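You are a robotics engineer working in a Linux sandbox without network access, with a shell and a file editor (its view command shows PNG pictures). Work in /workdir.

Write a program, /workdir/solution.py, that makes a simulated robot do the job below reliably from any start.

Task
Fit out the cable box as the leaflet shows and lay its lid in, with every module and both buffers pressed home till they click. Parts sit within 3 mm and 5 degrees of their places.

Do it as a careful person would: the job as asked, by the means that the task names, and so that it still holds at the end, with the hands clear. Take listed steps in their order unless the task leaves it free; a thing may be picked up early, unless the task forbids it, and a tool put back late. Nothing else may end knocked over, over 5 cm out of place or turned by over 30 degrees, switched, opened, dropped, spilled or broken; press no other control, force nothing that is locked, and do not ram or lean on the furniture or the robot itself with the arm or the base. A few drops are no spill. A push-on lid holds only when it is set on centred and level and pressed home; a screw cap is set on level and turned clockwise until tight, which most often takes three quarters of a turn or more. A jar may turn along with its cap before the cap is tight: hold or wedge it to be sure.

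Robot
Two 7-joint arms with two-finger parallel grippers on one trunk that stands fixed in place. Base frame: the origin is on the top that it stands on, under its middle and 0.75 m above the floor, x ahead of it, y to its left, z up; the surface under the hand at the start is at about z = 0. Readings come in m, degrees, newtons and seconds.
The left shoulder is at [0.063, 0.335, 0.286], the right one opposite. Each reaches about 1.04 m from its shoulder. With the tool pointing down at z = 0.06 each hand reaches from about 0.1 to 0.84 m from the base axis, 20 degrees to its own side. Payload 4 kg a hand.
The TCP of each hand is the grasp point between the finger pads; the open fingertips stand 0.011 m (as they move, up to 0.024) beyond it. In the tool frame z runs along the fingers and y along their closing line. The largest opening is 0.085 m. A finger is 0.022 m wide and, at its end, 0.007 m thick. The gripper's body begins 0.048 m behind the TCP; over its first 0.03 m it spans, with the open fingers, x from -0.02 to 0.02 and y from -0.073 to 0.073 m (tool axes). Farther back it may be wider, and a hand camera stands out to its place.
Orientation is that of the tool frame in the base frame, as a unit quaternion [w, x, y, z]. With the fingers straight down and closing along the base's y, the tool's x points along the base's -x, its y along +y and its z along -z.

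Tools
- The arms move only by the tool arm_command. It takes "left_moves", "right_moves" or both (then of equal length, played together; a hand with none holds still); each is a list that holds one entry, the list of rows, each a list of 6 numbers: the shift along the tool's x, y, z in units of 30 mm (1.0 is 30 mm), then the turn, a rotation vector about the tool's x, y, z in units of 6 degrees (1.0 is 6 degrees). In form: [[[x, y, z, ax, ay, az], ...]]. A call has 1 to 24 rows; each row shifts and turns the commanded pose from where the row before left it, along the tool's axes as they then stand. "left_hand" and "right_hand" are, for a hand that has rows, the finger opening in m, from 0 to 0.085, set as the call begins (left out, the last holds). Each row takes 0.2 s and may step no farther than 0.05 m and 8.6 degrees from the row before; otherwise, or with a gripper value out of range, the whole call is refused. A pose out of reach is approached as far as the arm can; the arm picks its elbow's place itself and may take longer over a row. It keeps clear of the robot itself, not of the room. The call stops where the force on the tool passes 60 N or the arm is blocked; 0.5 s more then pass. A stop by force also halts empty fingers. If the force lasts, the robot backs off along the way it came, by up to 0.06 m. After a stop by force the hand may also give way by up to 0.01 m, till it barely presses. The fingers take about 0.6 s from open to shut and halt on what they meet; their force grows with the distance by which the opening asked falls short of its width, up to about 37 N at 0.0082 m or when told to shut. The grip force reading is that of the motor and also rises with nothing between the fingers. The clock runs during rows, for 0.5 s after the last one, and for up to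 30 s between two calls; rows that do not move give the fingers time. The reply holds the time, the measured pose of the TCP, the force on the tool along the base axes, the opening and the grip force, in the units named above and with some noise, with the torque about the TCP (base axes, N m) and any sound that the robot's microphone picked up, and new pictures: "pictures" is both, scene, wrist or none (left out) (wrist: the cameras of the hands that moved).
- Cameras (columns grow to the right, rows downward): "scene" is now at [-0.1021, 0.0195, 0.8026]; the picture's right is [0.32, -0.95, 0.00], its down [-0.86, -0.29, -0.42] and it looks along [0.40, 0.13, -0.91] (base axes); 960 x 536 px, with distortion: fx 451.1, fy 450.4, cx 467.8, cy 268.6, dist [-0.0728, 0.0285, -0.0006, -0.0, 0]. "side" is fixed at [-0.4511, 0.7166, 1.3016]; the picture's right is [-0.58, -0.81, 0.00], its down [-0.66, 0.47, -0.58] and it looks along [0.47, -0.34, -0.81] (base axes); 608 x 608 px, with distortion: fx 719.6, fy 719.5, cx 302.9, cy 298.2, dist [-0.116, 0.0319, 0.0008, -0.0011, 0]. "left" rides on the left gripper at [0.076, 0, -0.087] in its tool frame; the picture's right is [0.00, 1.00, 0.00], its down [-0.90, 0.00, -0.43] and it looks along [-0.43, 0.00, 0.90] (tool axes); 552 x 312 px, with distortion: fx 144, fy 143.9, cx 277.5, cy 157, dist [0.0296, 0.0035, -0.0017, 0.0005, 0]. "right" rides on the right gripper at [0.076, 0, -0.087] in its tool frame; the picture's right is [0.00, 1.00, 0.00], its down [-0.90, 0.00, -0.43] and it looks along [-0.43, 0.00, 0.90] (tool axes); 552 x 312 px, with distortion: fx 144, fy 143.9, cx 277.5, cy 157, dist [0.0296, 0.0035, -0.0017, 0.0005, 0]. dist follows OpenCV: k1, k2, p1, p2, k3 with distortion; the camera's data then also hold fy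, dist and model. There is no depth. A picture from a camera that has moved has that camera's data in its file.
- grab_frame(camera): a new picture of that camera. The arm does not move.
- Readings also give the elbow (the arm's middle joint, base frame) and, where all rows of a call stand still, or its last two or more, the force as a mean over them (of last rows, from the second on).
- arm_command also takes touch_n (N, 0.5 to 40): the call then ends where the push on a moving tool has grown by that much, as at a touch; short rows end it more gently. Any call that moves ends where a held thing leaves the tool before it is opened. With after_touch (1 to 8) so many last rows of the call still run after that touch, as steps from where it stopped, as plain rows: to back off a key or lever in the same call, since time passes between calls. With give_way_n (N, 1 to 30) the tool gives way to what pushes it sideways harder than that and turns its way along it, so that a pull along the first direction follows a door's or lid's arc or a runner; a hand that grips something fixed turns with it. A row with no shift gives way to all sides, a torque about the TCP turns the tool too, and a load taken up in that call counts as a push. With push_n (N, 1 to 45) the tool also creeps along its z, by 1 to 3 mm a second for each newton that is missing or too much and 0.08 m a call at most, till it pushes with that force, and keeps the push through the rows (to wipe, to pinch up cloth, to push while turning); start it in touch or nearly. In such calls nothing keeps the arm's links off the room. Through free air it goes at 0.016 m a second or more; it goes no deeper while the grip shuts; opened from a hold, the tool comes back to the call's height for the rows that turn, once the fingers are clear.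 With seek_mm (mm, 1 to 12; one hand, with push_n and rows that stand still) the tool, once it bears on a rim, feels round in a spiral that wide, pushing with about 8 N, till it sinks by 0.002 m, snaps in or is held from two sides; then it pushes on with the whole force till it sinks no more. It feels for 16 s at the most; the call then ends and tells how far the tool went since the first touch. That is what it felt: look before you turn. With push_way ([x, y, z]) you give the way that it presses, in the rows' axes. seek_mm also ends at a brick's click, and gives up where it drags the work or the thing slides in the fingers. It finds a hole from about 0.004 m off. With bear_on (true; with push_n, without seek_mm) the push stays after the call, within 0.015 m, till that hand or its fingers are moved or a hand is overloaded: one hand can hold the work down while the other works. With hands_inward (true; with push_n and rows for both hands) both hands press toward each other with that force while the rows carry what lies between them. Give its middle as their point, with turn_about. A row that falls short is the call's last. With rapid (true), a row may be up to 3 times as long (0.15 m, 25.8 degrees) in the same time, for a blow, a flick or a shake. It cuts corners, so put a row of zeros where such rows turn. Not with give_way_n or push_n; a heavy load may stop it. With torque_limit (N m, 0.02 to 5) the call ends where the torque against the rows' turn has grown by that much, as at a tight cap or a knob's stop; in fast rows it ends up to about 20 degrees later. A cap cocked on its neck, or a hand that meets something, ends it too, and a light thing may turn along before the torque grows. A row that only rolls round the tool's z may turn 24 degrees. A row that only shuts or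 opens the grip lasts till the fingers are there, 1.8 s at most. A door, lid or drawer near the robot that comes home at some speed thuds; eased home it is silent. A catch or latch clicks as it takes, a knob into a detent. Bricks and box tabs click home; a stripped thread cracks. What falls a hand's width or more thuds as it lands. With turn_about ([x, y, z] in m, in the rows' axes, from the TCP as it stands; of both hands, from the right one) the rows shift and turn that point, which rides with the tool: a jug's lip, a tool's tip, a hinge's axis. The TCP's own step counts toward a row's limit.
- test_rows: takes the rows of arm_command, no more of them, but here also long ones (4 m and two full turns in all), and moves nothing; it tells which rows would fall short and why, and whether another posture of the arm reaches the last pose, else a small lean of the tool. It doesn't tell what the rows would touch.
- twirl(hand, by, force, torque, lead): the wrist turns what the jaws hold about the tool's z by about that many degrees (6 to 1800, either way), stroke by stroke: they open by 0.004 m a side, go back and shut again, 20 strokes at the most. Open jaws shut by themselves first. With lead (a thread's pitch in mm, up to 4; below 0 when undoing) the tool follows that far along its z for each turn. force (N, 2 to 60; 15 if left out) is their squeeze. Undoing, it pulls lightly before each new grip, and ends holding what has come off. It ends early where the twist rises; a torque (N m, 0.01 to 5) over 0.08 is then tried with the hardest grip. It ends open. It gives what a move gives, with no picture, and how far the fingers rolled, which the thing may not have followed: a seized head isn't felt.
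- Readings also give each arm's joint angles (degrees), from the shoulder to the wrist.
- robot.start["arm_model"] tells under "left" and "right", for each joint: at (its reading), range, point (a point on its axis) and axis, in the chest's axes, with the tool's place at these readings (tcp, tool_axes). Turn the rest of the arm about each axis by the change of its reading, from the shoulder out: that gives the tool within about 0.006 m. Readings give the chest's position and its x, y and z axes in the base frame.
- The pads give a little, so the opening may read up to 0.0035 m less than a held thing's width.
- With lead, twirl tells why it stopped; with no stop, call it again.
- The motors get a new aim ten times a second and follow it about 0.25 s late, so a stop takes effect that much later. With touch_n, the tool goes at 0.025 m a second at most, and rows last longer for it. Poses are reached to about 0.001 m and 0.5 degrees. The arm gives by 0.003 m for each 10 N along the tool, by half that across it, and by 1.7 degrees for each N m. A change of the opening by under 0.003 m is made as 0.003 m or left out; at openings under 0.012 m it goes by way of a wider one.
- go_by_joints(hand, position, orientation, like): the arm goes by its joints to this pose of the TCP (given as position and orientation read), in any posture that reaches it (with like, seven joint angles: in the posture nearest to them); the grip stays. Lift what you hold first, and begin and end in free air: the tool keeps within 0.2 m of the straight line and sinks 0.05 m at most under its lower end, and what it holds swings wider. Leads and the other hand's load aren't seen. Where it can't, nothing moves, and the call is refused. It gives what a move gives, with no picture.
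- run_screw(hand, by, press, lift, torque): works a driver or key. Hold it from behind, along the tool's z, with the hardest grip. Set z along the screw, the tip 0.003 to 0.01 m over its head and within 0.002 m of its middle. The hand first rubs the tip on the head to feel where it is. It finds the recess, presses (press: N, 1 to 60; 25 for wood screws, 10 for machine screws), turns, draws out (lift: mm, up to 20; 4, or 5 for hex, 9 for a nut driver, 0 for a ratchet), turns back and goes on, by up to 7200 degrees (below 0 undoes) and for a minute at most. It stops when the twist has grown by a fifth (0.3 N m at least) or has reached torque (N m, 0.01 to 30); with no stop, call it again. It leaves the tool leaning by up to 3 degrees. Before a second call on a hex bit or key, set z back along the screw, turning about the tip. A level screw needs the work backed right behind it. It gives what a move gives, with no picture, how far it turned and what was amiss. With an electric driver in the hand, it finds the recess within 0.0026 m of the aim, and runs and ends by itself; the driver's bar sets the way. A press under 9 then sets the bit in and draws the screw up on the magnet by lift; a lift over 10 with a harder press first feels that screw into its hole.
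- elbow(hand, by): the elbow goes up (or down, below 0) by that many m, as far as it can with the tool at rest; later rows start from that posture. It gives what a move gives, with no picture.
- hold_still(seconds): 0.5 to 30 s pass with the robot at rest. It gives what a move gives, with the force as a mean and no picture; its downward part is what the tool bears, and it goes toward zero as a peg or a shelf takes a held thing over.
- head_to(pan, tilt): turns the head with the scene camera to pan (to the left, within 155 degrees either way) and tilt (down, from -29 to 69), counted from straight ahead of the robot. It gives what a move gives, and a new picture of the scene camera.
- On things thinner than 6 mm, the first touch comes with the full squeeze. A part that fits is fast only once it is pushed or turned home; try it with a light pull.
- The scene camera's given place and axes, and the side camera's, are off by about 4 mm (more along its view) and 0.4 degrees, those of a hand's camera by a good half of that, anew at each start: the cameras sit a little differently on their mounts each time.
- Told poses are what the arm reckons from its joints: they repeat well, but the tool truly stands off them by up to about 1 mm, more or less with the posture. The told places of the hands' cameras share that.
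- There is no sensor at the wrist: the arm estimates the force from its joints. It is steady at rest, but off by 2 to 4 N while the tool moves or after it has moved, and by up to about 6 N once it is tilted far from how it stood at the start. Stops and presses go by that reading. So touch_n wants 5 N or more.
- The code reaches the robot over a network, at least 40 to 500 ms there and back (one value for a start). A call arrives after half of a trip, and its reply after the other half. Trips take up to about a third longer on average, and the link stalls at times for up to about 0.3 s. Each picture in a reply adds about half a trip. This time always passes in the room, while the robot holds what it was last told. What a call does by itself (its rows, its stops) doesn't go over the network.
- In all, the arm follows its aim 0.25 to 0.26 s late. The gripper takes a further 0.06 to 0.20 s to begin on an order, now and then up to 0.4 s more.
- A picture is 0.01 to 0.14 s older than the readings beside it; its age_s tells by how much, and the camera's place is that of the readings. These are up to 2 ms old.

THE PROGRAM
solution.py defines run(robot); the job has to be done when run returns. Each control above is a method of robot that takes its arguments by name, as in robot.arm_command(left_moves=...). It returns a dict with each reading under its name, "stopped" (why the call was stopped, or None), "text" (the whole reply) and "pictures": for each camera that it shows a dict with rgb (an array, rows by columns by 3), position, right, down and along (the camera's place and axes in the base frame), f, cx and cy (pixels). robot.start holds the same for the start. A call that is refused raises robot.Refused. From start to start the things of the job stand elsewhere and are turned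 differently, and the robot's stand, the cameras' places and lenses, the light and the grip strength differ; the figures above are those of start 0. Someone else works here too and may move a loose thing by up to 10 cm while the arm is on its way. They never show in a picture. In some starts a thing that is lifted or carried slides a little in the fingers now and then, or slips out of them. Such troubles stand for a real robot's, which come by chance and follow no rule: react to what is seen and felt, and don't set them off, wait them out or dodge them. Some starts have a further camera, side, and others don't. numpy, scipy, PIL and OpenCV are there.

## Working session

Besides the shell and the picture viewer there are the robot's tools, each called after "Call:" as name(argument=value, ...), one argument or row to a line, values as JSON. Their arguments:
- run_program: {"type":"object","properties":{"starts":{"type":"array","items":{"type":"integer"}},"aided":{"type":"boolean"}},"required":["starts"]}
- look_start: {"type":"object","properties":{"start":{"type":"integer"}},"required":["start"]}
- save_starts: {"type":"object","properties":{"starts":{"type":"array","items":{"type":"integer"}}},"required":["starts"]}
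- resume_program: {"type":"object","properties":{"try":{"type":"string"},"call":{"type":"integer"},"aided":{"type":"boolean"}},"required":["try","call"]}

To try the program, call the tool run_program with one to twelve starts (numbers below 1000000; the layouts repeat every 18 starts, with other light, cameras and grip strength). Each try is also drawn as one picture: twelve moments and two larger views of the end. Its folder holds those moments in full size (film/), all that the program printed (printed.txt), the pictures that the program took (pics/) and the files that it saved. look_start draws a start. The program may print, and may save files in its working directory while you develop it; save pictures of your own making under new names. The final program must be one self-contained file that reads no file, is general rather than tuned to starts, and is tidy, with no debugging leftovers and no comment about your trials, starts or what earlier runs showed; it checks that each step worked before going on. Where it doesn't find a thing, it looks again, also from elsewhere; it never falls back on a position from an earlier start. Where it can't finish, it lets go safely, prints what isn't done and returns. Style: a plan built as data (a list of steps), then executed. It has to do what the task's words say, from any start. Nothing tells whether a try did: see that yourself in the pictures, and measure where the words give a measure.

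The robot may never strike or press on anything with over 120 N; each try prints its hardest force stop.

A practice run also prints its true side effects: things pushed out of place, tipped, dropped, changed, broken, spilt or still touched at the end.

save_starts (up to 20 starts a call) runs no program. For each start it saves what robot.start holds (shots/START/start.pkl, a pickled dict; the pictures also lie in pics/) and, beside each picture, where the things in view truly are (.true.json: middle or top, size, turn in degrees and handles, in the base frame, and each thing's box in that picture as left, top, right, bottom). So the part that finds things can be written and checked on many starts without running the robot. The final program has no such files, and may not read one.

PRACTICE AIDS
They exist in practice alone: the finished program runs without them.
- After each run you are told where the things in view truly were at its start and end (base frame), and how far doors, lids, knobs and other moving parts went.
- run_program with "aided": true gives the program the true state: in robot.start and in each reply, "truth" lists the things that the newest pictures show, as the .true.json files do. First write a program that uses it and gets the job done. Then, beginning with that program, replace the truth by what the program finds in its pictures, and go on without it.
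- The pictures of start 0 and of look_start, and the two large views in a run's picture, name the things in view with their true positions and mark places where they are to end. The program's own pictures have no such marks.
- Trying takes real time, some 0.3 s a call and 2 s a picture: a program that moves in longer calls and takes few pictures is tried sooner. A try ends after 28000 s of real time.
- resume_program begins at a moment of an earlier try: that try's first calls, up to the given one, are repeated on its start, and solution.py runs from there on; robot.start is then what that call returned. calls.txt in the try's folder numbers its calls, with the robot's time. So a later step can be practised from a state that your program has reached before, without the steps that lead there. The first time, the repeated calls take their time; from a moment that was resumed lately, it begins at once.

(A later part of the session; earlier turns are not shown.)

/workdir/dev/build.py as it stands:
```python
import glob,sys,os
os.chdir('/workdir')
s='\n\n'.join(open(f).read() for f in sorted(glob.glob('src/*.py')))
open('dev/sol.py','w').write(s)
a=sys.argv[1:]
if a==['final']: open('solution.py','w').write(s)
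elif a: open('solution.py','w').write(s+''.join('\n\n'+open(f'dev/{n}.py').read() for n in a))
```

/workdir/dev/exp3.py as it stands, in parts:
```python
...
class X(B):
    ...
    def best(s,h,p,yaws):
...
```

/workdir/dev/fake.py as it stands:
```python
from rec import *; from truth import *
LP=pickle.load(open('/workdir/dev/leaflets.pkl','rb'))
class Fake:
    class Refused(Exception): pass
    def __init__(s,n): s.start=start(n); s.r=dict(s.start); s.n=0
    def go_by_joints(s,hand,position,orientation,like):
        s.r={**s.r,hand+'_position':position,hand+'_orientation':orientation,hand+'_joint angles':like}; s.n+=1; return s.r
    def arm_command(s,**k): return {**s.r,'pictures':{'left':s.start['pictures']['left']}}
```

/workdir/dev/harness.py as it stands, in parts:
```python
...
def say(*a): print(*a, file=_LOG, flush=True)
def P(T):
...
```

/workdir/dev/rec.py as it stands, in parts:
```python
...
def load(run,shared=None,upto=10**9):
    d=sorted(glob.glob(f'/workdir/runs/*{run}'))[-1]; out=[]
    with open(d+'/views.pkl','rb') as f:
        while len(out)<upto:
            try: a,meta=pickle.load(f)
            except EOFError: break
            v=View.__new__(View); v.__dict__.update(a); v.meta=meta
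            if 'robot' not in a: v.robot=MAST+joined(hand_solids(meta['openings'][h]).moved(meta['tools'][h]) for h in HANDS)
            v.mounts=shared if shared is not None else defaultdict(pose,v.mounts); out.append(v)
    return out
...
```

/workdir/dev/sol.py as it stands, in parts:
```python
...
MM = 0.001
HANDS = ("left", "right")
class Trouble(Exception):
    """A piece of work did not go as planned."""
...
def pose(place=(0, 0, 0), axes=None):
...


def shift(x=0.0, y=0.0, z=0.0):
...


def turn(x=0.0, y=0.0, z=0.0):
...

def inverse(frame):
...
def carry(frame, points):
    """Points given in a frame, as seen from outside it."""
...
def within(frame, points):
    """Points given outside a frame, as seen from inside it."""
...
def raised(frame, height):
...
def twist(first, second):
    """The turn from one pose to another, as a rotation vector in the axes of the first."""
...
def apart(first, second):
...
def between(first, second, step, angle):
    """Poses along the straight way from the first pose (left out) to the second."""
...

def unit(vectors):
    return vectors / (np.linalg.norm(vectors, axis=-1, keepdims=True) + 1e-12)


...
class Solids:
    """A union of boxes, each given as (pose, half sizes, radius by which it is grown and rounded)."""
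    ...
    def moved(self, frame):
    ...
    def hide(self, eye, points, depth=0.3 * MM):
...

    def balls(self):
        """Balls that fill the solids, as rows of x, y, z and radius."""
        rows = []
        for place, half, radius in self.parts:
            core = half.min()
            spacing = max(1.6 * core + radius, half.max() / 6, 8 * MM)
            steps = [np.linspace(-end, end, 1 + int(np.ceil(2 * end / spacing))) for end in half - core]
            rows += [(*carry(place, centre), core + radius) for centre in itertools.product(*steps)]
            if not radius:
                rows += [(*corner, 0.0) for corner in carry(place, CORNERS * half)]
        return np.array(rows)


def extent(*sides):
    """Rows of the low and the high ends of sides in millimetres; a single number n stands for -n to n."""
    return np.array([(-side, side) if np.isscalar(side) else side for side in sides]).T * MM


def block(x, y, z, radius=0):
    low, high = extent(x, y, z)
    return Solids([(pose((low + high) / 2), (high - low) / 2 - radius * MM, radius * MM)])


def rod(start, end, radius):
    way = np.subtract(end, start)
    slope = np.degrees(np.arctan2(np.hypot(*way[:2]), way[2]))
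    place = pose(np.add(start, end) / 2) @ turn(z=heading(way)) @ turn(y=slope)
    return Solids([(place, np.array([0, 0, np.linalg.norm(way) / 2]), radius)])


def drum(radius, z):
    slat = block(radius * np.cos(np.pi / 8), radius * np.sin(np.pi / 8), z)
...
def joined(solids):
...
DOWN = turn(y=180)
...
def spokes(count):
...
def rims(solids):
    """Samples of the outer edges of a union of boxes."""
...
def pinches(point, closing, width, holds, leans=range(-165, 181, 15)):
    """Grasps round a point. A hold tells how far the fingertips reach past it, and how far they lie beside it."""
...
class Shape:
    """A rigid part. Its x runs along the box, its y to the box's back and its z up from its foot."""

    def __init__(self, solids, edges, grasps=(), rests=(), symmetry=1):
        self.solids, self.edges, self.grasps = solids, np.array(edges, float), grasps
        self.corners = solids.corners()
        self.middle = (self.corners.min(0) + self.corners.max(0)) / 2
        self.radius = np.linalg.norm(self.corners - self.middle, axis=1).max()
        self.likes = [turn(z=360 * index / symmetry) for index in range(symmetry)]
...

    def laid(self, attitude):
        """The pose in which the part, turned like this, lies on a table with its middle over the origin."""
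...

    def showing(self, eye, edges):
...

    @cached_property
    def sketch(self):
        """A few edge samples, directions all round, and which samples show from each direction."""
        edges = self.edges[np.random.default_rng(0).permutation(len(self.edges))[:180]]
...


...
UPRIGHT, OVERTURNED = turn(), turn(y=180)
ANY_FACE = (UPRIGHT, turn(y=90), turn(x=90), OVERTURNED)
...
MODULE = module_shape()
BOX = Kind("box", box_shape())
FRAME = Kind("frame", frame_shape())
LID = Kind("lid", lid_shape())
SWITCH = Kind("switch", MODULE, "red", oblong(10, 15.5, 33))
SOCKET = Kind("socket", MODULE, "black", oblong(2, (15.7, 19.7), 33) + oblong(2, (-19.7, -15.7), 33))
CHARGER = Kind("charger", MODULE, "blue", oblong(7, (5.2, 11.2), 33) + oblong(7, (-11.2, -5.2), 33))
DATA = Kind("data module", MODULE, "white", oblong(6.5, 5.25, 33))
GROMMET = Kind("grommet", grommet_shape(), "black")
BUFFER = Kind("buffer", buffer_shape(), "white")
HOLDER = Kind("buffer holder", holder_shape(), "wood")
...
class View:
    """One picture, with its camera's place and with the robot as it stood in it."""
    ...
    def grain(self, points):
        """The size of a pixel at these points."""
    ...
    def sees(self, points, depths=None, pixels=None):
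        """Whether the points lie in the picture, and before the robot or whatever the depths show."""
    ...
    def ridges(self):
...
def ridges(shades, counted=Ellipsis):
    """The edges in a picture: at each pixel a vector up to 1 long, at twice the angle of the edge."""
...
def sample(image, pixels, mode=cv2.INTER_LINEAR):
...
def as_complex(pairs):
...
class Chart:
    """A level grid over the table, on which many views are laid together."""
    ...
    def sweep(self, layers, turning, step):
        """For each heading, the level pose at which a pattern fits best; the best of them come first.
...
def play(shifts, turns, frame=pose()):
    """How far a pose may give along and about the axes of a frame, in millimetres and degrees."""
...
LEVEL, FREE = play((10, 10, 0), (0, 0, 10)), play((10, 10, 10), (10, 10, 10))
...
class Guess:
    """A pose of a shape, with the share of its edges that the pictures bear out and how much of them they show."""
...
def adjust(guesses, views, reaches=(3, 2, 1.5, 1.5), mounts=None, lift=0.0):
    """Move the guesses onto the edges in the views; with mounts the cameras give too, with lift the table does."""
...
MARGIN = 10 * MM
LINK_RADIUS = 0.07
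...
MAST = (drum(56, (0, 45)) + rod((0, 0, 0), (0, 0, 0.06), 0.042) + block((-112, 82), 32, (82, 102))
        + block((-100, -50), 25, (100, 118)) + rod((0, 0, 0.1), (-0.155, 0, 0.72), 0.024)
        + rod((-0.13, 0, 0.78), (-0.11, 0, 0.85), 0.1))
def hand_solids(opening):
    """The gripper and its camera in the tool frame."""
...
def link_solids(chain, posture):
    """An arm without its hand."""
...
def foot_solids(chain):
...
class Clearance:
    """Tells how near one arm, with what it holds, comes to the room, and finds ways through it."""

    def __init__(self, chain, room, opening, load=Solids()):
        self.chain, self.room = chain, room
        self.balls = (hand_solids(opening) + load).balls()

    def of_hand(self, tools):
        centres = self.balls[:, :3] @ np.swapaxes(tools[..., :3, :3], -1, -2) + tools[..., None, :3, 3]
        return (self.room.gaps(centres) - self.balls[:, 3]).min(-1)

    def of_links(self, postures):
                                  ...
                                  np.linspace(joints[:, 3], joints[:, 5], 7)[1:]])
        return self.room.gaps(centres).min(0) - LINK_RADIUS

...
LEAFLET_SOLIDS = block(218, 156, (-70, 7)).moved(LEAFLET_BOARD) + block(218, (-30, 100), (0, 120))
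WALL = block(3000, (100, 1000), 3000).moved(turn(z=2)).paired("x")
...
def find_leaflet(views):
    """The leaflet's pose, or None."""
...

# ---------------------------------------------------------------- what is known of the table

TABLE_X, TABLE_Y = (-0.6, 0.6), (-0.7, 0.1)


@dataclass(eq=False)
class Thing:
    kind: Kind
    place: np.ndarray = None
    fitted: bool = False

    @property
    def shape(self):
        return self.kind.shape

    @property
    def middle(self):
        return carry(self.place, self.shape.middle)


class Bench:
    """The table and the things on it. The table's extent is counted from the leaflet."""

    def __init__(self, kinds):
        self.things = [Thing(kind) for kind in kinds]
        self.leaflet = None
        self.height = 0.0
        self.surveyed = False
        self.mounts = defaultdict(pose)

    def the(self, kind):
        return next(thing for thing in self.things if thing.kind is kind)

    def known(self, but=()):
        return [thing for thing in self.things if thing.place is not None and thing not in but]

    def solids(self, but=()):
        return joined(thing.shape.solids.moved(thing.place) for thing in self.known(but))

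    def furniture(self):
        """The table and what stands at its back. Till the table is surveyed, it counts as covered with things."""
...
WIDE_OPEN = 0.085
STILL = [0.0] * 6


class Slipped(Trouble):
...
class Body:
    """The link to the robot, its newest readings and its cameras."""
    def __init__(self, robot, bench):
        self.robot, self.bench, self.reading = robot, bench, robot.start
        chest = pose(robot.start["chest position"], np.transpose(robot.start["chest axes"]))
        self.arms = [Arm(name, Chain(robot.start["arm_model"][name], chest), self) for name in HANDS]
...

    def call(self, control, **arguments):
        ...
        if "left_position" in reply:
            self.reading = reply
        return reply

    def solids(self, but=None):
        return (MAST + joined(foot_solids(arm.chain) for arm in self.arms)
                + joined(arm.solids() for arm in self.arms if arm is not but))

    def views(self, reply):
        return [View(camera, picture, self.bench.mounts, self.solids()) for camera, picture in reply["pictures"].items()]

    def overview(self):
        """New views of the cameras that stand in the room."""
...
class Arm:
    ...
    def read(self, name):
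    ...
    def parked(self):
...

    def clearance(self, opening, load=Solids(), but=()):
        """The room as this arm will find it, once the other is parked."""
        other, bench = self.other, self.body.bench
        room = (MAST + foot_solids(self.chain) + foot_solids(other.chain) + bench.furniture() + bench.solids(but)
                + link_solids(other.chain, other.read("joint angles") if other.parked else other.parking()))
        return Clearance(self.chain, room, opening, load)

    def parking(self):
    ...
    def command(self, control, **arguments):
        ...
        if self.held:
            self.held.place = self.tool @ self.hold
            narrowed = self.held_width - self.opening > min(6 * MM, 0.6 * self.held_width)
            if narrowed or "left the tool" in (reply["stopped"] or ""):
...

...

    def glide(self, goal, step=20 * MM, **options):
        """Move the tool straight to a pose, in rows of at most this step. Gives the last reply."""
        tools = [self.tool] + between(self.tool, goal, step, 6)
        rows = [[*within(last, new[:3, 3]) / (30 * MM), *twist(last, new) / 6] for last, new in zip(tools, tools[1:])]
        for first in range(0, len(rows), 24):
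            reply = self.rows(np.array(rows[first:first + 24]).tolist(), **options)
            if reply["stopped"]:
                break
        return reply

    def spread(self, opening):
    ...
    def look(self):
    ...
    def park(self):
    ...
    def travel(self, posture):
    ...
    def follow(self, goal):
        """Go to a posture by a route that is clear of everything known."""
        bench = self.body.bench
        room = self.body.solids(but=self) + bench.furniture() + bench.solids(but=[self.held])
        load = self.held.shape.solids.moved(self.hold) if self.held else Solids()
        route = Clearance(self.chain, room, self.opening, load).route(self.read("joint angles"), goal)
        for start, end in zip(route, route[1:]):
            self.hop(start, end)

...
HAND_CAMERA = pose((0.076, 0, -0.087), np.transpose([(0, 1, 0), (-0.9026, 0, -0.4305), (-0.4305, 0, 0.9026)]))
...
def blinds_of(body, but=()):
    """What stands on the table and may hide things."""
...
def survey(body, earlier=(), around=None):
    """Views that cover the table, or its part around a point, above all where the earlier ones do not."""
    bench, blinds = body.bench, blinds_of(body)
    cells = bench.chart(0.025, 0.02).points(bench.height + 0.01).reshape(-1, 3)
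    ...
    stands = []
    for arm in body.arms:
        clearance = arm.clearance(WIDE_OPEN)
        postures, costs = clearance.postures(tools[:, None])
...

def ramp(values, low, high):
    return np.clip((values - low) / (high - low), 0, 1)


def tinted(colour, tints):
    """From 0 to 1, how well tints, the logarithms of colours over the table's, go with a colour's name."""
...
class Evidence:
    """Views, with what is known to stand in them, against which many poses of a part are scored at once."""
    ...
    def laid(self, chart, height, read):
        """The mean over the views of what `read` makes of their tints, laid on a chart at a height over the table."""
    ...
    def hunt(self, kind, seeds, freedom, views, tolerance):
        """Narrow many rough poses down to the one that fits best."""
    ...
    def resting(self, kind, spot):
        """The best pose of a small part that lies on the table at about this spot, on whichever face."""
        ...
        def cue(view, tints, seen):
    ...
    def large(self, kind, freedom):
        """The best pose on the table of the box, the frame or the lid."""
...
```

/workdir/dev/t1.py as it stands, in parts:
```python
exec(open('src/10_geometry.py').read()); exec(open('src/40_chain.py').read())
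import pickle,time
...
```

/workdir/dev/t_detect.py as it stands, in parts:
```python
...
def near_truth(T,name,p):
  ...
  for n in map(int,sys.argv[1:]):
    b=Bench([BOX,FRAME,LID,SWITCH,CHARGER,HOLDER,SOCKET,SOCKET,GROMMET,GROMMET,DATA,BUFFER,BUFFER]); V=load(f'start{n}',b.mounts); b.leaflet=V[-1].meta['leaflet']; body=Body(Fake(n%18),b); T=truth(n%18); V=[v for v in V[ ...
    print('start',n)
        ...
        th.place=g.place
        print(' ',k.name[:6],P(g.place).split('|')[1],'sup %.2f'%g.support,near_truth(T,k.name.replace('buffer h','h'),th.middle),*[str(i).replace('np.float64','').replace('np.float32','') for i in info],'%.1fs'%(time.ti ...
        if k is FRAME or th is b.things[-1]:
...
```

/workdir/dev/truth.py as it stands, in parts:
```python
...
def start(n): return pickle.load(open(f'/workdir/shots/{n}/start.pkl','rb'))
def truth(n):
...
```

```bash
cd /workdir && python - <<'EOF'
import re
def sub(path, old, new, count=1):
    s=open(path).read()
    assert old in s, (path, old)
    open(path,'w').write(s.replace(old,new,count))
open('dev/ed.py','w').write('''def sub(path, old, new, count=1):
    import glob
    path=glob.glob('/workdir/src/'+path+'*')[0] if path[0].isdigit() else '/workdir/'+path
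    s=open(path).read()
    assert s.count(old)>=1, (path, old)
    assert count!=1 or s.count(old)==1, ('many',path, old)
    open(path,'w').write(s.replace(old,new))
''')
# Clearance with a floor
sub('src/45_planner.py','''    def __init__(self, chain, room, opening, load=Solids()):
        self.chain, self.room = chain, room
        self.balls = (hand_solids(opening) + load).balls()

    def of_hand(self, tools):
        centres = self.balls[:, :3] @ np.swapaxes(tools[..., :3, :3], -1, -2) + tools[..., None, :3, 3]
        return (self.room.gaps(centres) - self.balls[:, 3]).min(-1)
''','''    def __init__(self, chain, room, floor, hand):
        self.chain, self.room, self.floor, self.hand = chain, room, floor, hand

    def of_hand(self, tools):
        return np.minimum(self.hand.gaps_to(self.room, tools), self.hand.bottoms(tools) - self.floor)
''')
sub('src/45_planner.py','''        return self.room.gaps(centres).min(0) - LINK_RADIUS''','''        return np.minimum(self.room.gaps(centres), centres[..., 2] - self.floor).min(0) - LINK_RADIUS''')
sub('src/20_solids.py','''    def balls(self):
''','''    @cached_property
    def balls(self):
''')
sub('src/20_solids.py','''        return np.array(rows)
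''','''        return np.array(rows)

    def bottoms(self, places):
        """The height of the lowest point of these solids in each of many poses."""
        return (places[..., 2, :3] @ self.balls[:, :3].T - self.balls[:, 3]).min(-1) + places[..., 2, 3]

    def gaps_to(self, room, places, enough=0.04):
        """The gap between a room and these solids in each of many poses, up to what is enough."""
        flat = places.reshape(-1, 4, 4)
        centres = self.balls[:, :3] @ flat[:, :3, :3].transpose(0, 2, 1) + flat[:, None, :3, 3]
        lows, highs = (centres - self.balls[:, 3:]).min(1), (centres + self.balls[:, 3:]).max(1)
        nearest = np.full(len(flat), enough)
        for part in room.parts:
            place, half, radius = part
            span = np.abs(place[:3, :3]) @ half + radius
            near = np.maximum(lows - place[:3, 3] - span, place[:3, 3] - span - highs).max(1) < nearest
            if near.any():
                gaps = Solids([part]).gaps(centres[near]) - self.balls[:, 3]
                nearest[near] = np.minimum(nearest[near], gaps.min(1))
        return nearest.reshape(places.shape[:-2])
''')
open('src/52_bench.py','w').write('''# ---------------------------------------------------------------- what is known of the table

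TABLE_X, TABLE_Y = (-0.6, 0.6), (-0.7, 0.1)
TALLEST = 75 * MM


@dataclass(eq=False)
class Thing:
    kind: Kind
    place: np.ndarray = None
    fitted: bool = False

    @property
    def shape(self):
        return self.kind.shape

    @property
    def middle(self):
        return carry(self.place, self.shape.middle)


class Bench:
    """The table and the things on it. The table's extent is counted from the leaflet."""

    def __init__(self, kinds):
        self.things = [Thing(kind, fitted=kind is BOX) for kind in kinds]
        self.leaflet = None
        self.height = 0.0
        self.surveyed = False
        self.mounts = defaultdict(pose)

    @property
    def floor(self):
        """How low the arms may go. Till the table is surveyed, it counts as covered with things."""
        return self.height + (0 if self.surveyed else TALLEST)

    def the(self, kind):
        return next(thing for thing in self.things if thing.kind is kind)

    def known(self, but=()):
        return [thing for thing in self.things if thing.place is not None and thing not in but]

    def company(self, thing):
        """A thing and all that moves with it."""
        return [other for other in self.things if other is thing or (other.fitted and thing.fitted)]

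    def solids(self, but=()):
        return joined(thing.shape.solids.moved(thing.place) for thing in self.known(but))

    def furniture(self):
        return Solids() if self.leaflet is None else (LEAFLET_SOLIDS + WALL).moved(self.leaflet)

    def chart(self, cell, border=0.0):
        return Chart(self.leaflet, np.add(TABLE_X, (border, -border)), np.add(TABLE_Y, (border, -border)), cell)

    def move(self, thing, place):
        for other in self.company(thing):
            if other is not thing:
                other.place = place @ inverse(thing.place) @ other.place
        thing.place = place

    def level(self, height):
        """Note the table's height; all things go up or down with it."""
        for thing in self.known():
            thing.place = raised(thing.place, height - self.height)
        self.height = height
''')
sub('src/55_arm.py','''    def clearance(self, opening, load=Solids(), but=()):
        """The room as this arm will find it, once the other is parked."""
        other, bench = self.other, self.body.bench
        room = (MAST + foot_solids(self.chain) + foot_solids(other.chain) + bench.furniture() + bench.solids(but)
                + link_solids(other.chain, other.read("joint angles") if other.parked else other.parking()))
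        return Clearance(self.chain, room, opening, load)
''','''    def clearance(self, without=None, other=None):
        """The room as this arm finds it without a thing, and with the other arm parked unless its solids are given."""
        bench, idle = self.body.bench, self.other
        other = other or link_solids(idle.chain, idle.read("joint angles") if idle.parked else idle.parking())
        moving = without or self.held
        room = (self.body.stand() + other + bench.furniture() + bench.solids(bench.company(moving) if moving else ()))
        load = self.held.shape.solids.moved(self.hold) if self.held else Solids()
        return Clearance(self.chain, room, bench.floor, hand_solids(self.opening) + load)
''')
sub('src/55_arm.py','''    def solids(self, but=None):
        return (MAST + joined(foot_solids(arm.chain) for arm in self.arms)
                + joined(arm.solids() for arm in self.arms if arm is not but))

    def views(self, reply):
        return [View(camera, picture, self.bench.mounts, self.solids()) for camera, picture in reply["pictures"].items()]
''','''    def stand(self):
        return MAST + joined(foot_solids(arm.chain) for arm in self.arms)

    def blinds(self, but=()):
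        """What stands on the table and may hide things."""
        return self.stand() + LEAFLET_SOLIDS.moved(self.bench.leaflet) + self.bench.solids(but)

    def free_arms(self):
        """The arms that may move: while one holds a thing, only that one."""
        return [arm for arm in self.arms if not arm.other.held]

    def views(self, reply):
        robot = self.stand() + joined(arm.solids() for arm in self.arms)
        return [View(camera, picture, self.bench.mounts, robot) for camera, picture in reply["pictures"].items()]
''')
sub('src/55_arm.py','''        bench = self.body.bench
        room = self.body.solids(but=self) + bench.furniture() + bench.solids(but=[self.held])
        load = self.held.shape.solids.moved(self.hold) if self.held else Solids()
        route = Clearance(self.chain, room, self.opening, load).route(self.read("joint angles"), goal)
''','''        route = self.clearance(other=self.other.solids()).route(self.read("joint angles"), goal)
''')
sub('src/55_arm.py','''        self.robot, self.bench, self.reading = robot, bench, robot.start
''','''        self.robot, self.bench, self.reading, self.clicks = robot, bench, robot.start, 0
''')
sub('src/55_arm.py','''            self.reading = reply
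        return reply''','''            self.reading = reply
        self.clicks += any(line.startswith("heard") and ("snap" in line or "click" in line)
                           for line in reply["text"].splitlines())
        return reply''')
sub('src/55_arm.py','''            self.held.place = self.tool @ self.hold
''','''            self.body.bench.move(self.held, self.tool @ self.hold)
''')
sub('src/55_arm.py','''    def glide(self, goal, step=20 * MM, **options):
        """Move the tool straight to a pose, in rows of at most this step. Gives the last reply."""
        tools = [self.tool] + between(self.tool, goal, step, 6)
        rows = [[*within(last, new[:3, 3]) / (30 * MM), *twist(last, new) / 6] for last, new in zip(tools, tools[1:])]
        for first in range(0, len(rows), 24):
            reply = self.rows(np.array(rows[first:first + 24]).tolist(), **options)
            if reply["stopped"]:
                break
        return reply
''','''    def rows_by(self, goals, step):
        """The rows that lead straight from pose to pose."""
        tools = [self.tool]
        for goal in goals:
            tools += between(tools[-1], goal, step, 6)
        return [np.append(within(last, new[:3, 3]) / (30 * MM), twist(last, new) / 6).tolist()
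                for last, new in zip(tools, tools[1:])]

    def reaches(self, goals):
        reply = self.body.call("test_rows", **{f"{self.name}_moves": [self.rows_by(goals, 20 * MM)[:24]]})
        return "fall short" not in reply["text"]

    def glide(self, goal, step=12 * MM, **options):
        """Move the tool straight to a pose, in rows of at most this step. Tells whether it was stopped."""
        rows = self.rows_by([goal], step)
        return any(self.rows(rows[first:first + 24], **options)["stopped"] for first in range(0, len(rows), 24))

    def feel(self, goal, step=1.5 * MM):
        """Glide towards a pose till the tool meets something. Tells whether it did, as two stops in one place show."""
        stop = None
        while self.glide(goal, step, touch_n=TOUCH):
            if stop is not None and apart(stop, self.tool) < 0.8 * MM:
                return True
            stop = self.tool
        return False

    def press(self, force):
        self.glide(raised(self.tool, -force * 0.9 * MM), force * 0.05 * MM, touch_n=force)

    def seek(self):
        """Feel round for the opening that the held thing is to sink into."""
        self.rows([STILL] * 2, push_n=10, seek_mm=4, push_way=(-self.tool[2, :3]).tolist())
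''')
sub('src/55_arm.py','''STILL = [0.0] * 6
''','''STILL = [0.0] * 6
TOUCH = 6
''')
s=open('src/60_survey.py').read()
s=re.sub(r'def blinds_of.*?\n\n\n','',s,flags=re.S).replace('blinds_of(body)','body.blinds()').replace('''    for arm in body.arms:
        clearance = arm.clearance(WIDE_OPEN)''','''    for arm in body.free_arms():
        clearance = arm.clearance()''')
s+='''

def close_views(body, middle, radius, blinds, count=2):
    """Views from nearby of what lies round a point, each from another side."""
    options = np.array(list(itertools.product(range(0, 360, 30), (0, 20, -20, 45, -45), (0, 0.7, -0.7),
                                              np.array([0.135, 0.18, 0.24, 0.33]) + 0.55 * radius)))
    tools = np.array([pose(middle) @ turn(z=yaw) @ turn(y=lean) @ DOWN
                      @ pose(-carry(HAND_CAMERA, unit(np.array([aside, -0.15, 1])) * distance))
                      for yaw, lean, aside, distance in options])
    eyes = (tools @ HAND_CAMERA)[:, :3, 3]
    sights = unit(eyes - middle)
    hidden = np.mean([blinds.hide(middle + (spoke + (0, 0, 0.1)) * radius / 2, eyes) for spoke in spokes(6)], 0)
    faults = (10 * options[:, 3] + 0.6 * np.abs(options[:, 2]) + np.abs(options[:, 1]) / 90 + 6 * hidden
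              + 3 * np.abs(sights[:, 2] - 0.87))
    stands = []
    for arm in body.free_arms():
        clearance = arm.clearance()
        postures, costs = clearance.postures(tools[:, None])
        costs += faults + 0.7 * (not arm.other.parked) + np.abs(postures - arm.read("joint angles")).max(1) / 300
        usable = np.flatnonzero(np.isfinite(costs))
        stands += [(costs[index], sights[index], arm, postures[index])
                   for index in usable[clearance.of_hand(tools[usable]) > 2 * MARGIN]]
    views = []
    for _ in range(count + 2):
        if not stands or len(views) == count:
            break
        _, sight, arm, posture = min(stands, key=lambda stand: stand[0])
        stands = [(cost + 3 * ramp(other @ sight, 0.75, 1) + 0.5 * (owner is not arm), other, owner, angles)
                  for cost, other, owner, angles in stands]
        with suppress(Trouble):
            arm.travel(posture)
            views.append(arm.look())
    return views
'''
open('src/60_survey.py','w').write(s)
sub('src/62_search.py','''def ramp(values, low, high):
    return np.clip((values - low) / (high - low), 0, 1)


''','')
sub('src/10_geometry.py','''def unit(vectors):''','''def ramp(values, low, high):
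    return np.clip((values - low) / (high - low), 0, 1)


def unit(vectors):''')
EOF
cat > src/70_grasps.py <<'EOF'
# ---------------------------------------------------------------- choosing grasps

LEAD = 60 * MM
MOUTH = 6 * MM
STEEPEST = 63


@dataclass(eq=False)
class Approach:
    """How an arm comes to a part at a place: from its hover along the lead to the mouth, and from there straight down."""
    arm: Arm
    grasp: Grasp
    like: np.ndarray
    stroke: np.ndarray
    opening: float
    posture: np.ndarray
    cost: float

    def poses(self, place):
        """The tool at the hover, at the mouth and on the part, for a part that lies about as planned."""
        tool = place @ self.like @ self.grasp.tool
        return [pose(stop[:3, 3] - self.stroke[-1, :3, 3]) @ tool for stop in self.stroke[::2]]


def approaches(arms, thing, place, grasps, entry=0.0):
    """The best approach for each arm and grasp that can get at a thing in a place, which it leaves upward by entry."""
    options = [(grasp, like, place @ like @ grasp.tool) for grasp in grasps for like in thing.shape.likes]
    options = [option for option in options if -option[2][2, 2] > np.cos(np.radians(STEEPEST))]
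    found = []
    for width in {grasp.width for grasp, _, _ in options}:
        shut = hand_solids(width)
        clear = [(grasp, like, tool) for grasp, like, tool in options
                 if grasp.width == width and shut.bottoms(tool) > arms[0].body.bench.height + 0.3 * MM]
        found += [approach for arm in arms if clear for approach in weighed(arm, thing, place, clear, entry)]
    return {(approach.arm, approach.grasp): approach for approach in sorted(found, key=lambda approach: -approach.cost)}


def weighed(arm, thing, place, options, entry):
    """The approaches that an arm can make for grasps of one width, with their costs."""
    picks, strokes = [], []
    for grasp, like, tool in options:
        mouth = raised(tool, entry + MOUTH)
        for way in [np.array([0, 0, 1])] + [-tool[:3, 2]] * bool(tool[2, 2] > -0.9):
            picks.append((grasp, like))
            strokes.append([pose(way * LEAD) @ mouth, pose(way * LEAD / 2) @ mouth, mouth, raised(tool, entry / 2), tool])
    strokes, clearance = np.array(strokes), arm.clearance(without=thing)
    postures, costs = clearance.postures(strokes[:, ::2])
    costs += 4 * (1 + strokes[:, -1, 2, 2]) + [0.5 * grasp.cost + arm.misgivings(stroke[-1])
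                                                for (grasp, _), stroke in zip(picks, strokes)]
    usable = np.flatnonzero(np.isfinite(costs))
    if picks[0][0].spares != (0,):
        lifted = np.tile(place, (len(usable), 2, 1, 1))
        lifted[..., :3, 3] += strokes[usable, :2, :3, 3] - strokes[usable, -1:, :3, 3]
        usable = usable[thing.shape.solids.gaps_to(clearance.room, lifted).min(1) > 3 * MM]
    room = clearance.room + thing.shape.solids.moved(place)
    for rank, spare in enumerate(picks[0][0].spares):
        opening = picks[0][0].width + spare * MM
        gaps = hand_solids(opening).gaps_to(room, strokes[usable], 8 * MM).min(1)
        for index, gap in zip(usable, gaps):
            if gap > 1.2 * MM:
                yield Approach(arm, *picks[index], strokes[index], opening, postures[index],
                               costs[index] + 0.1 * rank + 1.5 * ramp(gap, 7 * MM, MM) ** 2)
        usable = usable[(gaps < 5 * MM) & (gaps > -6 * MM)]


def free_spots(body, thing):
    """Points of the table with room round them; those that both arms reach well come first."""
    bench = body.bench
    points = bench.chart(0.02, 0.1).points(bench.height).reshape(-1, 3)
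    room = body.blinds(bench.company(thing)).gaps(points + (0, 0, 15 * MM)) - thing.shape.radius
    strain = np.max([np.abs(np.linalg.norm((points - arm.chain.shoulder)[:, :2], axis=1) - 0.47) for arm in body.arms], 0)
    spots = []
    for index in np.argsort(np.maximum(strain, 0.15) - np.minimum(room, 0.12)):
        if room[index] > 25 * MM and all(np.linalg.norm(points[index] - spot) > 0.09 for spot in spots):
            spots.append(points[index])
    return spots


def stopovers(thing, spot):
    """Poses in which a part can be laid down at a spot, to be taken up again in another way."""
    rests = thing.shape.rests
    righted = abs(thing.place[2, 2] - rests[0][2, 2]) < 0.3
    return [pose(spot) @ turn(z=yaw) @ rest for rest in (rests[:1] if righted else rests[:-1])
            for yaw in range(0, 180 if rest[2, 2] > 0.9 and len(thing.shape.likes) > 1 else 360, 45)]


def best_pair(takes, gives):
    """The cheapest two approaches, one of each kind, that share arm and grasp, with their cost."""
    return min(((takes[key].cost + gives[key].cost + 2, takes[key], gives[key]) for key in takes if key in gives),
               key=lambda entry: entry[0], default=(np.inf, None, None))


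def next_move(body, thing, seat, entry):
    """The first leg of the best way to bring a thing to its seat: how to take it, how to give it and where."""
    def ways(place, height=0.0):
        return approaches(body.arms, thing, place, thing.shape.grasps, height)

    places = [thing.place, seat]
    stands = [ways(thing.place, entry * (apart(thing.place, seat) < entry + MOUTH)), ways(seat, entry)]
    if not all(stands):
        raise Trouble(f"no hand can get at {'the seat of ' * bool(stands[0])}the {thing.kind.name}")
    for tried, spot in enumerate(free_spots(body, thing)[:14] + [None]):
        costs = np.array([[best_pair(takes, gives)[0] for gives in stands] for takes in stands])
        lengths, onward = dijkstra(costs, indices=1, return_predecessors=True)
        if spot is None or lengths[0] < 5.5 + 1.5 * tried:
            break
        places += stopovers(thing, spot)
        stands += [ways(place) for place in places[len(stands):]]
    if np.isinf(lengths[0]):
        raise Trouble(f"there is no way to bring the {thing.kind.name} to its seat")
    return *best_pair(stands[0], stands[onward[0]])[1:], places[onward[0]]
EOF
python - <<'EOF'
import sys; sys.path.insert(0,'/workdir/dev')
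from ed import sub
sub('55','''        self.held = self.hold = self.held_width = None
''','''        self.held = self.hold = self.held_width = None
        self.failures = []
''')
sub('55','''    def parking(self):''','''    def misgivings(self, tool):
        """A cost for each time that work has failed in about this pose."""
        return sum(1.5 for failure in self.failures if apart(failure, tool) < 0.02
                   and np.trace(failure[:3, :3].T @ tool[:3, :3]) > 2.85)

    def parking(self):''')
sub('25','''    cost: float


def fingertip''','''    cost: float
    spares: tuple


def fingertip''')
sub('25','''def pinches(point, closing, width, holds, leans=range(-165, 181, 15)):
    """Grasps round a point. A hold tells how far the fingertips reach past it, and how far they lie beside it."""''','''def pinches(point, closing, width, holds, leans=range(-165, 181, 15), spares=(20, 12, 7)):
    """Grasps round a point. A hold tells how far the fingertips reach past it, and how far they lie beside it;
    a spare by how much wider the fingers may open."""''')
sub('25','''                  width * MM, rank)
            for rank, (past, beside) in enumerate(holds) for lean in leans for flip in (0, 180)]
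''','''                  width * MM, rank, spares)
            for rank, (past, beside) in enumerate(holds) for lean in leans for flip in (0, 180)]


def pokes(height, width):
    """Poses of the fingertips just over a part's top, from which to press on it."""
    return pinches((0, 0, height), "y", width, [(-8, 0)], range(-30, 31, 15), (0,))
''')
sub('25','''grasps=(), rests=(), symmetry=1):
        self.solids, self.edges, self.grasps = solids, np.array(edges, float), grasps''','''grasps=(), rests=(), symmetry=1, presses=()):
        self.solids, self.edges, self.grasps, self.presses = solids, np.array(edges, float), grasps, presses''')
sub('25','''    return Shape(solids, rims(solids), grasps, ANY_FACE, symmetry=2)


def grommet''','''    return Shape(solids, rims(solids), grasps, ANY_FACE, 2, pokes(33, 33))


def grommet''')
sub('25','''[turn(y=90), OVERTURNED], symmetry=24)''','''[turn(y=90), OVERTURNED], 24, pokes(18, 0))''')
sub('62','''        self.all = guesses
        return max(guesses, key=lambda guess: guess.score)''','''        return max(guesses, key=lambda guess: guess.score)''')
sub('62','''        self.peak = np.sort(blobs[peaks])[::-1]
''','')
sub('62','''    def large(self, kind, freedom):
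        """The best pose on the table of the box, the frame or the lid."""''','''    def large(self, kind, freedom, height=0.0):
        """The best level pose of the box, the frame or the lid at a height over the table."""''')
sub('62','''            field = self.laid(chart, points[:, 2].mean(), lambda view, tints, seen: as_complex(ridges(tints, seen)))''','''            field = self.laid(chart, height + points[:, 2].mean(), lambda tints, seen: as_complex(ridges(tints, seen)))''')
sub('62','read(view, sample(','read(sample(')
sub('62','def cue(view, tints, seen)','def cue(tints, seen)')
sub('62','''        best = raised(chart.sweep(layers, 2, 3)[0], self.bench.height)
        views = sorted(self.views, key=lambda view: -view.sees(carry(best, edges[:, 0])).mean() / view.grain(best[:3, 3]))
        guesses = [self.hunt(kind, [best @ turn(z=flip)] * 40, freedom, views[:5], 6 * MM) for flip in (0, 180)]
        self.all = guesses
        return max(guesses, key=lambda guess: guess.support)''','''        found = [raised(place, self.bench.height + height) for place in chart.sweep(layers, 2, 3)]
        reverse = next(place for place in found if place[:3, 0] @ found[0][:3, 0] < -0.98)
        guesses = []
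        for place in (found[0], found[0] @ turn(z=180), reverse):
            points = carry(place, edges[:, 0])
            views = sorted(self.views, key=lambda view: -view.sees(points).mean() / view.grain(place[:3, 3]))
            guesses.append(self.hunt(kind, [place] * 40, freedom, views[:5], 6 * MM))
        return max(guesses, key=lambda guess: guess.support)''')
EOF
cat > src/64_scout.py <<'EOF'
# ---------------------------------------------------------------- keeping track of things

SURE = 0.46
BORNE_OUT = 0.5
FINE, WIDE = (2, 1.5, 1.5), (6, 5, 4, 3, 2, 1.5, 1.5)


class Scout:
    """Finds the things and keeps their places up to date."""

    def __init__(self, body):
        self.body, self.bench, self.views = body, body.bench, []

    def take_stock(self):
        body, bench = self.body, self.bench
        self.find_table()
        self.views = body.overview()
        self.views += survey(body, self.views)
        for thing in bench.things:
            if thing.kind is BOX:
                guess = Evidence(bench, self.views, body.blinds()).large(BOX, play((10, 10, 10), (0, 0, 10)))
                thing.place, bench.height = guess.place, guess.place[2, 3]
            else:
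                self.find(thing, self.views)
            if not thing.kind.colour:
                self.calibrate(3 * MM)
        bench.surveyed = True

    def find_table(self):
        """Find the leaflet, which tells where the wall and the table's edges are, and park the arms."""
        body, bench = self.body, self.bench
        views = body.views(body.reading)
        bench.leaflet = find_leaflet(views)
        for arm, angle in itertools.product(body.arms, (90, -90, -90, 90)):
            if bench.leaflet is None:
                arm.glide(arm.tool @ turn(z=angle))
                views.append(arm.look())
                bench.leaflet = find_leaflet(views)
        if bench.leaflet is None:
            raise Trouble("the leaflet is not to be seen")
        for arm in sorted(body.arms, key=lambda arm: abs(arm.tool[1, 3])):
            arm.park()

    def calibrate(self, lift=0.0):
        """Fit the cameras' mounts and all things together; with lift also the table's height."""
        bench, things = self.bench, self.bench.known()
        guesses = [Guess(thing.shape, thing.place, LEVEL, self.body.blinds([thing])) for thing in things]
        for thing, guess in zip(things, adjust(guesses, self.views, WIDE, bench.mounts, lift)):
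            thing.place = guess.place
        bench.height = bench.the(BOX).place[2, 3]

    def find(self, thing, views):
        """Search views for a thing that lies anywhere on the table. Tells whether it was found."""
        bench, kind = self.bench, thing.kind
        blinds = self.body.blinds(bench.company(thing))
        evidence = Evidence(bench, views, blinds)
        if not kind.colour:
            guess = evidence.large(kind, LEVEL, thing.place[2, 3] - bench.height if thing.fitted else 0.0)
            return self.note(thing, guess, guess.support > 0.35)
        guesses = []
        for spot in evidence.spots(kind)[:16]:
            guesses += evidence.resting(kind, spot)
            if guesses and guesses[-1].score > SURE + 0.04:
                return self.note(thing, guesses[-1])
        for rough in sorted(guesses, key=lambda guess: -guess.score)[:4]:
            spot = carry(rough.place, kind.shape.middle)
            closer = Evidence(bench, close_views(self.body, spot, kind.shape.radius, blinds), blinds)
            if any(self.note(thing, guess, guess.score > SURE) for guess in closer.resting(kind, spot)):
                return True
        return False

    def note(self, thing, guess, good=True):
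        if good:
            self.bench.move(thing, guess.place)
        return good
EOF
cat > src/75_work.py <<'EOF'
# ---------------------------------------------------------------- handling the parts

class Fitter:
    """Carries out steps, and checks each before it goes on."""

    def __init__(self, body):
        self.body, self.bench, self.scout = body, body.bench, Scout(body)

    def prepare(self):
        self.scout.take_stock()
        probe = Thing(BUFFER)
        for spot in free_spots(self.body, probe)[:5]:
            probe.place = pose(spot)
            with suppress(Trouble):
                arm, hover = self.point_at(probe)
                height = self.feel_table(arm)
                arm.glide(hover)
                self.bench.level(height)
                self.scout.calibrate()
                return
        raise Trouble("the table's height could not be felt")

    def point_at(self, part):
        """Bring the fingertips just over a part's top. Gives the arm and the pose to go back to."""
        found = approaches(self.body.arms, part, part.place, part.shape.presses).values()
        if not found:
            raise Trouble(f"no hand can press on the {part.kind.name}")
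        way = min(found, key=lambda way: way.cost + 0.3 * way.arm.parked)
        hover, _, tool = way.poses(part.place)
        way.arm.spread(way.opening)
        way.arm.travel(way.posture)
        way.arm.feel(tool, 5 * MM)
        return way.arm, hover

    def feel_table(self, arm):
        """Lower the fingertips onto the table and give its height."""
        hand = hand_solids(arm.opening)
        met = arm.feel(raised(arm.tool, self.bench.height - 12 * MM - hand.bottoms(arm.tool)))
        height = hand.bottoms(arm.tool)
        if not met or height > self.bench.height + 10 * MM:
            raise Trouble("the fingers did not come down on the table")
        return height
EOF
python - <<'EOF'
import sys; sys.path.insert(0,'/workdir/dev')
from ed import sub
sub('62','''        """The best pose of a small part that lies on the table at about this spot, on whichever face."""
        views = self.nearest(spot, 3)
        if not views:
            return None''','''        """The best pose, if any view shows the spot, of a small part that lies about there on whichever face."""
        views = self.nearest(spot, 3)
        if not views:
            return []''')
sub('62','''        return max(guesses, key=lambda guess: guess.score)''','''        return [max(guesses, key=lambda guess: guess.score)]''')
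EOF
cat >> dev/harness.py <<'EOF'
_note = Scout.note
def _noted(self, thing, guess, good=True):
    say(" note", thing.kind.name, P(guess.place), "sup %.2f shown %.0f score %.2f" % (guess.support, guess.shown, guess.score), "ok" if good else "REJECTED")
    return _note(self, thing, guess, good)
Scout.note = _noted
_cal = Scout.calibrate
def _calibrated(self, lift=0.0):
    _cal(self, lift); say(" cal h %.1f" % (self.bench.height * 1000), {c: np.r_[m[:3, 3] * 1000, twist(pose(), m)].round(2).tolist() for c, m in self.bench.mounts.items() if c in HANDS})
Scout.calibrate = _calibrated
cv2.setNumThreads(1)
EOF
cat > dev/x_stock.py <<'EOF'
def run(robot):
    bench = Bench([BOX,FRAME,LID,SWITCH,CHARGER,HOLDER,SOCKET,SOCKET,GROMMET,GROMMET,DATA,BUFFER,BUFFER]); body = Body(robot, bench); f = Fitter(body)
    f.prepare()
    _pickle.dump(([(x.kind.name,x.place) for x in bench.things],dict(bench.mounts),bench.height,bench.leaflet),open('stock.pkl','wb'))
    for t in bench.known():
        if t.shape is MODULE:
            say("close", t.kind.name); close_views(body, t.middle, t.shape.radius, body.blinds([t]))
    print("missing", [t.kind.name for t in bench.things if t.place is None], "h", bench.height)
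EOF
python dev/build.py harness x_stock && cd dev && python -c "
import sol; import threadpoolctl" ; env | grep -i thread
```

```text
Traceback (most recent call last):
  File "<string>", line 2, in <module>
    import sol; import threadpoolctl
                ^^^^^^^^^^^^^^^^^^^^
ModuleNotFoundError: No module named 'threadpoolctl'
```

Call:
run_program(
  starts=[128,130],
)

```text
start 128: the program crashed; ended at 0 s after 0 calls; force stops 0; side effects: none; picture: runs/014_start128/film.png
truly, at the start (base frame, m): cable box middle [0.322, -0.23, 0.029], turned -40.0 degrees; cord grommet middle [0.157, -0.33, 0.015], turned -23.0 degrees; cord grommet middle [0.246, -0.357, 0.015], turned 135.0 degrees; flap frame middle [0.289, 0.04, 0.011], turned -42.0 degrees; flap lid middle [0.589, -0.169, 0.009], turned -37.0 degrees; switch module middle [0.497, -0.516, 0.016], turned -103.0 degrees; socket module middle [0.67, -0.397, 0.016], turned 11.0 degrees; socket module middle [0.515, -0.368, 0.016], turned 87.0 degrees; charger module middle [0.584, -0.438, 0.016], turned -152.0 degrees; data module middle [0.347, -0.471, 0.016], turned -63.0 degrees; lid buffer middle [0.145, -0.254, 0.006], turned 79.0 degrees; lid buffer middle [-0.027, -0.106, 0.006], turned 83.0 degrees; cable box leaflet middle [0.552, 0.087, 0.132], turned -40.0 degrees
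truly, at the end (base frame, m): cable box middle [0.322, -0.23, 0.029], turned -40.0 degrees; cord grommet middle [0.157, -0.33, 0.015], turned -23.0 degrees; cord grommet middle [0.246, -0.357, 0.015], turned 135.0 degrees; flap frame middle [0.289, 0.04, 0.011], turned -42.0 degrees; flap lid middle [0.589, -0.169, 0.009], turned -37.0 degrees; switch module middle [0.497, -0.516, 0.016], turned -103.0 degrees; socket module middle [0.67, -0.397, 0.016], turned 11.0 degrees; socket module middle [0.515, -0.368, 0.016], turned 87.0 degrees; charger module middle [0.584, -0.438, 0.016], turned -152.0 degrees; data module middle [0.347, -0.471, 0.016], turned -63.0 degrees; lid buffer middle [0.145, -0.254, 0.006], turned 79.0 degrees; lid buffer middle [-0.027, -0.106, 0.006], turned 83.0 degrees; cable box leaflet middle [0.552, 0.087, 0.132], turned -40.0 degrees
Traceback (most recent call last):
  File "solution.py", line 1636, in run
    f.prepare()
    ~~~~~~~~~^^
  File "solution.py", line 1554, in prepare
    self.scout.take_stock()
    ~~~~~~~~~~~~~~~~~~~~~^^
  File "solution.py", line 1370, in take_stock
    self.find_table()
    ~~~~~~~~~~~~~~~^^
  File "solution.py", line 1386, in find_table
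    views = body.views(body.reading)
  File "solution.py", line 1618, in _kept
    with open("views.pkl", "ab") as f: _pickle.dump(({**{k: x for k, x in v.__dict__.items()}, "mounts": dict(v.mounts)}, meta), f)
                                       ~~~~~~~~~~~~^^^^^^^^^^^^^^^^^^^^^^^^^^^^^^^^^^^^^^^^^^^^^^^^^^^^^^^^^^^^^^^^^^^^^^^^^^^^^^^^
_pickle.PicklingError: Can't pickle <class '<run_path>.Solids'>: import of module '<run_path>' failed

start 130: the program crashed; ended at 0 s after 0 calls; force stops 0; side effects: none; picture: runs/014_start130/film.png
truly, at the start (base frame, m): cable box middle [0.214, -0.392, 0.02], turned -134.0 degrees; cord grommet middle [-0.123, 0.013, 0.006], turned 178.0 degrees; cord grommet middle [-0.249, -0.048, 0.006], turned 90.0 degrees; flap frame middle [0.222, 0.044, 0.002], turned -49.0 degrees; flap lid middle [0.488, -0.227, 0.0], turned -50.0 degrees; switch module middle [0.421, -0.387, 0.008], turned 90.0 degrees; socket module middle [0.571, -0.589, 0.008], turned -47.0 degrees; socket module middle [0.432, -0.526, 0.008], turned -153.0 degrees; charger module middle [0.138, -0.192, 0.008], turned 28.0 degrees; data module middle [0.498, -0.464, 0.008], turned -40.0 degrees; cable box leaflet middle [0.493, 0.044, 0.124], turned -49.0 degrees
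truly, at the end (base frame, m): cable box middle [0.214, -0.392, 0.02], turned -134.0 degrees; cord grommet middle [-0.123, 0.013, 0.006], turned 178.0 degrees; cord grommet middle [-0.249, -0.048, 0.006], turned 90.0 degrees; flap frame middle [0.222, 0.044, 0.002], turned -49.0 degrees; flap lid middle [0.488, -0.227, 0.0], turned -50.0 degrees; switch module middle [0.421, -0.387, 0.008], turned 90.0 degrees; socket module middle [0.571, -0.589, 0.008], turned -47.0 degrees; socket module middle [0.432, -0.526, 0.008], turned -153.0 degrees; charger module middle [0.138, -0.192, 0.008], turned 28.0 degrees; data module middle [0.498, -0.464, 0.008], turned -40.0 degrees; cable box leaflet middle [0.493, 0.044, 0.124], turned -49.0 degrees
Traceback (most recent call last):
  File "solution.py", line 1636, in run
    f.prepare()
    ~~~~~~~~~^^
  File "solution.py", line 1554, in prepare
    self.scout.take_stock()
    ~~~~~~~~~~~~~~~~~~~~~^^
  File "solution.py", line 1370, in take_stock
    self.find_table()
    ~~~~~~~~~~~~~~~^^
  File "solution.py", line 1386, in find_table
    views = body.views(body.reading)
  File "solution.py", line 1618, in _kept
    with open("views.pkl", "ab") as f: _pickle.dump(({**{k: x for k, x in v.__dict__.items()}, "mounts": dict(v.mounts)}, meta), f)
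                                       ~~~~~~~~~~~~^^^^^^^^^^^^^^^^^^^^^^^^^^^^^^^^^^^^^^^^^^^^^^^^^^^^^^^^^^^^^^^^^^^^^^^^^^^^^^^^
_pickle.PicklingError: Can't pickle <class '<run_path>.Solids'>: import of module '<run_path>' failed
```

```bash
cd /workdir && python - <<'EOF'
import sys; sys.path.insert(0,'/workdir/dev')
from ed import sub
sub('dev/harness.py','"mounts": dict(v.mounts)}','"mounts": dict(v.mounts), "robot": v.robot.parts}')
sub('dev/rec.py',"        if 'robot' not in a:","        if 'robot' in a: v.robot=Solids(a['robot'])\n        else:")
open('dev/fake.py','w').write('''from rec import *; from truth import *
LP=pickle.load(open('/workdir/dev/leaflets.pkl','rb'))
class Fake:
    class Refused(Exception): pass
    def __init__(s,n): s.start=start(n); s.r={**s.start,'text':'','stopped':None}; s.n=0
    def go_by_joints(s,hand,position,orientation,like):
        s.r={**s.r,hand+'_position':position,hand+'_orientation':orientation,hand+'_joint angles':like}; s.n+=1; return s.r
    def grab_frame(s,camera): return {'text':'','stopped':None,'pictures':{camera:s.start['pictures'][camera]}}
    def test_rows(s,**k): return {'text':'ok'}
    def arm_command(s,**k):
        h='left' if 'left_moves' in k else 'right'
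        T=pose(s.r[h+'_position'],Rotation.from_quat(np.roll(s.r[h+'_orientation'],-1)).as_matrix()); stop=None
        for row in k[h+'_moves'][0]:
            N=T@shift(*np.array(row[:3])*.03)@turn(*np.array(row[3:])*6)
            if 'touch_n' in k and hand_solids(s.r[h+'_grip_width']).bottoms(N)<-0.009: stop='touch'; break
            T=N
        s.r={**s.r,h+'_position':T[:3,3],h+'_orientation':np.roll(Rotation.from_matrix(T[:3,:3]).as_quat(),1),h+'_grip_width':k.get(h+'_hand',s.r[h+'_grip_width'])}
        return {**s.r,'stopped':stop,'pictures':{'left':s.start['pictures']['left']}}
''')
EOF
python dev/build.py harness x_stock; cd dev; cat > t_stock.py <<'EOF'
from fake import *; import sol,sys,time
from t_detect import near_truth
for n in map(int,sys.argv[1:]):
    b=Bench([BOX,FRAME,LID,SWITCH,CHARGER,HOLDER,SOCKET,SOCKET,GROMMET,GROMMET,DATA,BUFFER,BUFFER]); V=load(f'start{n}',b.mounts); body=Body(Fake(n%18),b); T=truth(n%18)
    sol.survey=lambda *a,**k: V[6:-2]; body.overview=lambda: V[4:6]
    t=time.time(); Fitter(body).prepare(); print(n,b.height,time.time()-t)
    for th in b.things: print(th.kind.name,P(th.place),near_truth(T,th.kind.name.replace('buffer h','h'),th.middle) if th.place is not None else '')
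EOF
python t_stock.py 111 112
```

```text
Traceback (most recent call last):
  File "/workdir/dev/t_stock.py", line 1, in <module>
    from fake import *; import sol,sys,time
    ^^^^^^^^^^^^^^^^^^
  File "/workdir/dev/fake.py", line 1, in <module>
    from rec import *; from truth import *
    ^^^^^^^^^^^^^^^^^
  File "/workdir/dev/rec.py", line 15
    v.mounts=shared if shared is not None else defaultdict(pose,v.mounts); out.append(v)
IndentationError: unexpected indent
```

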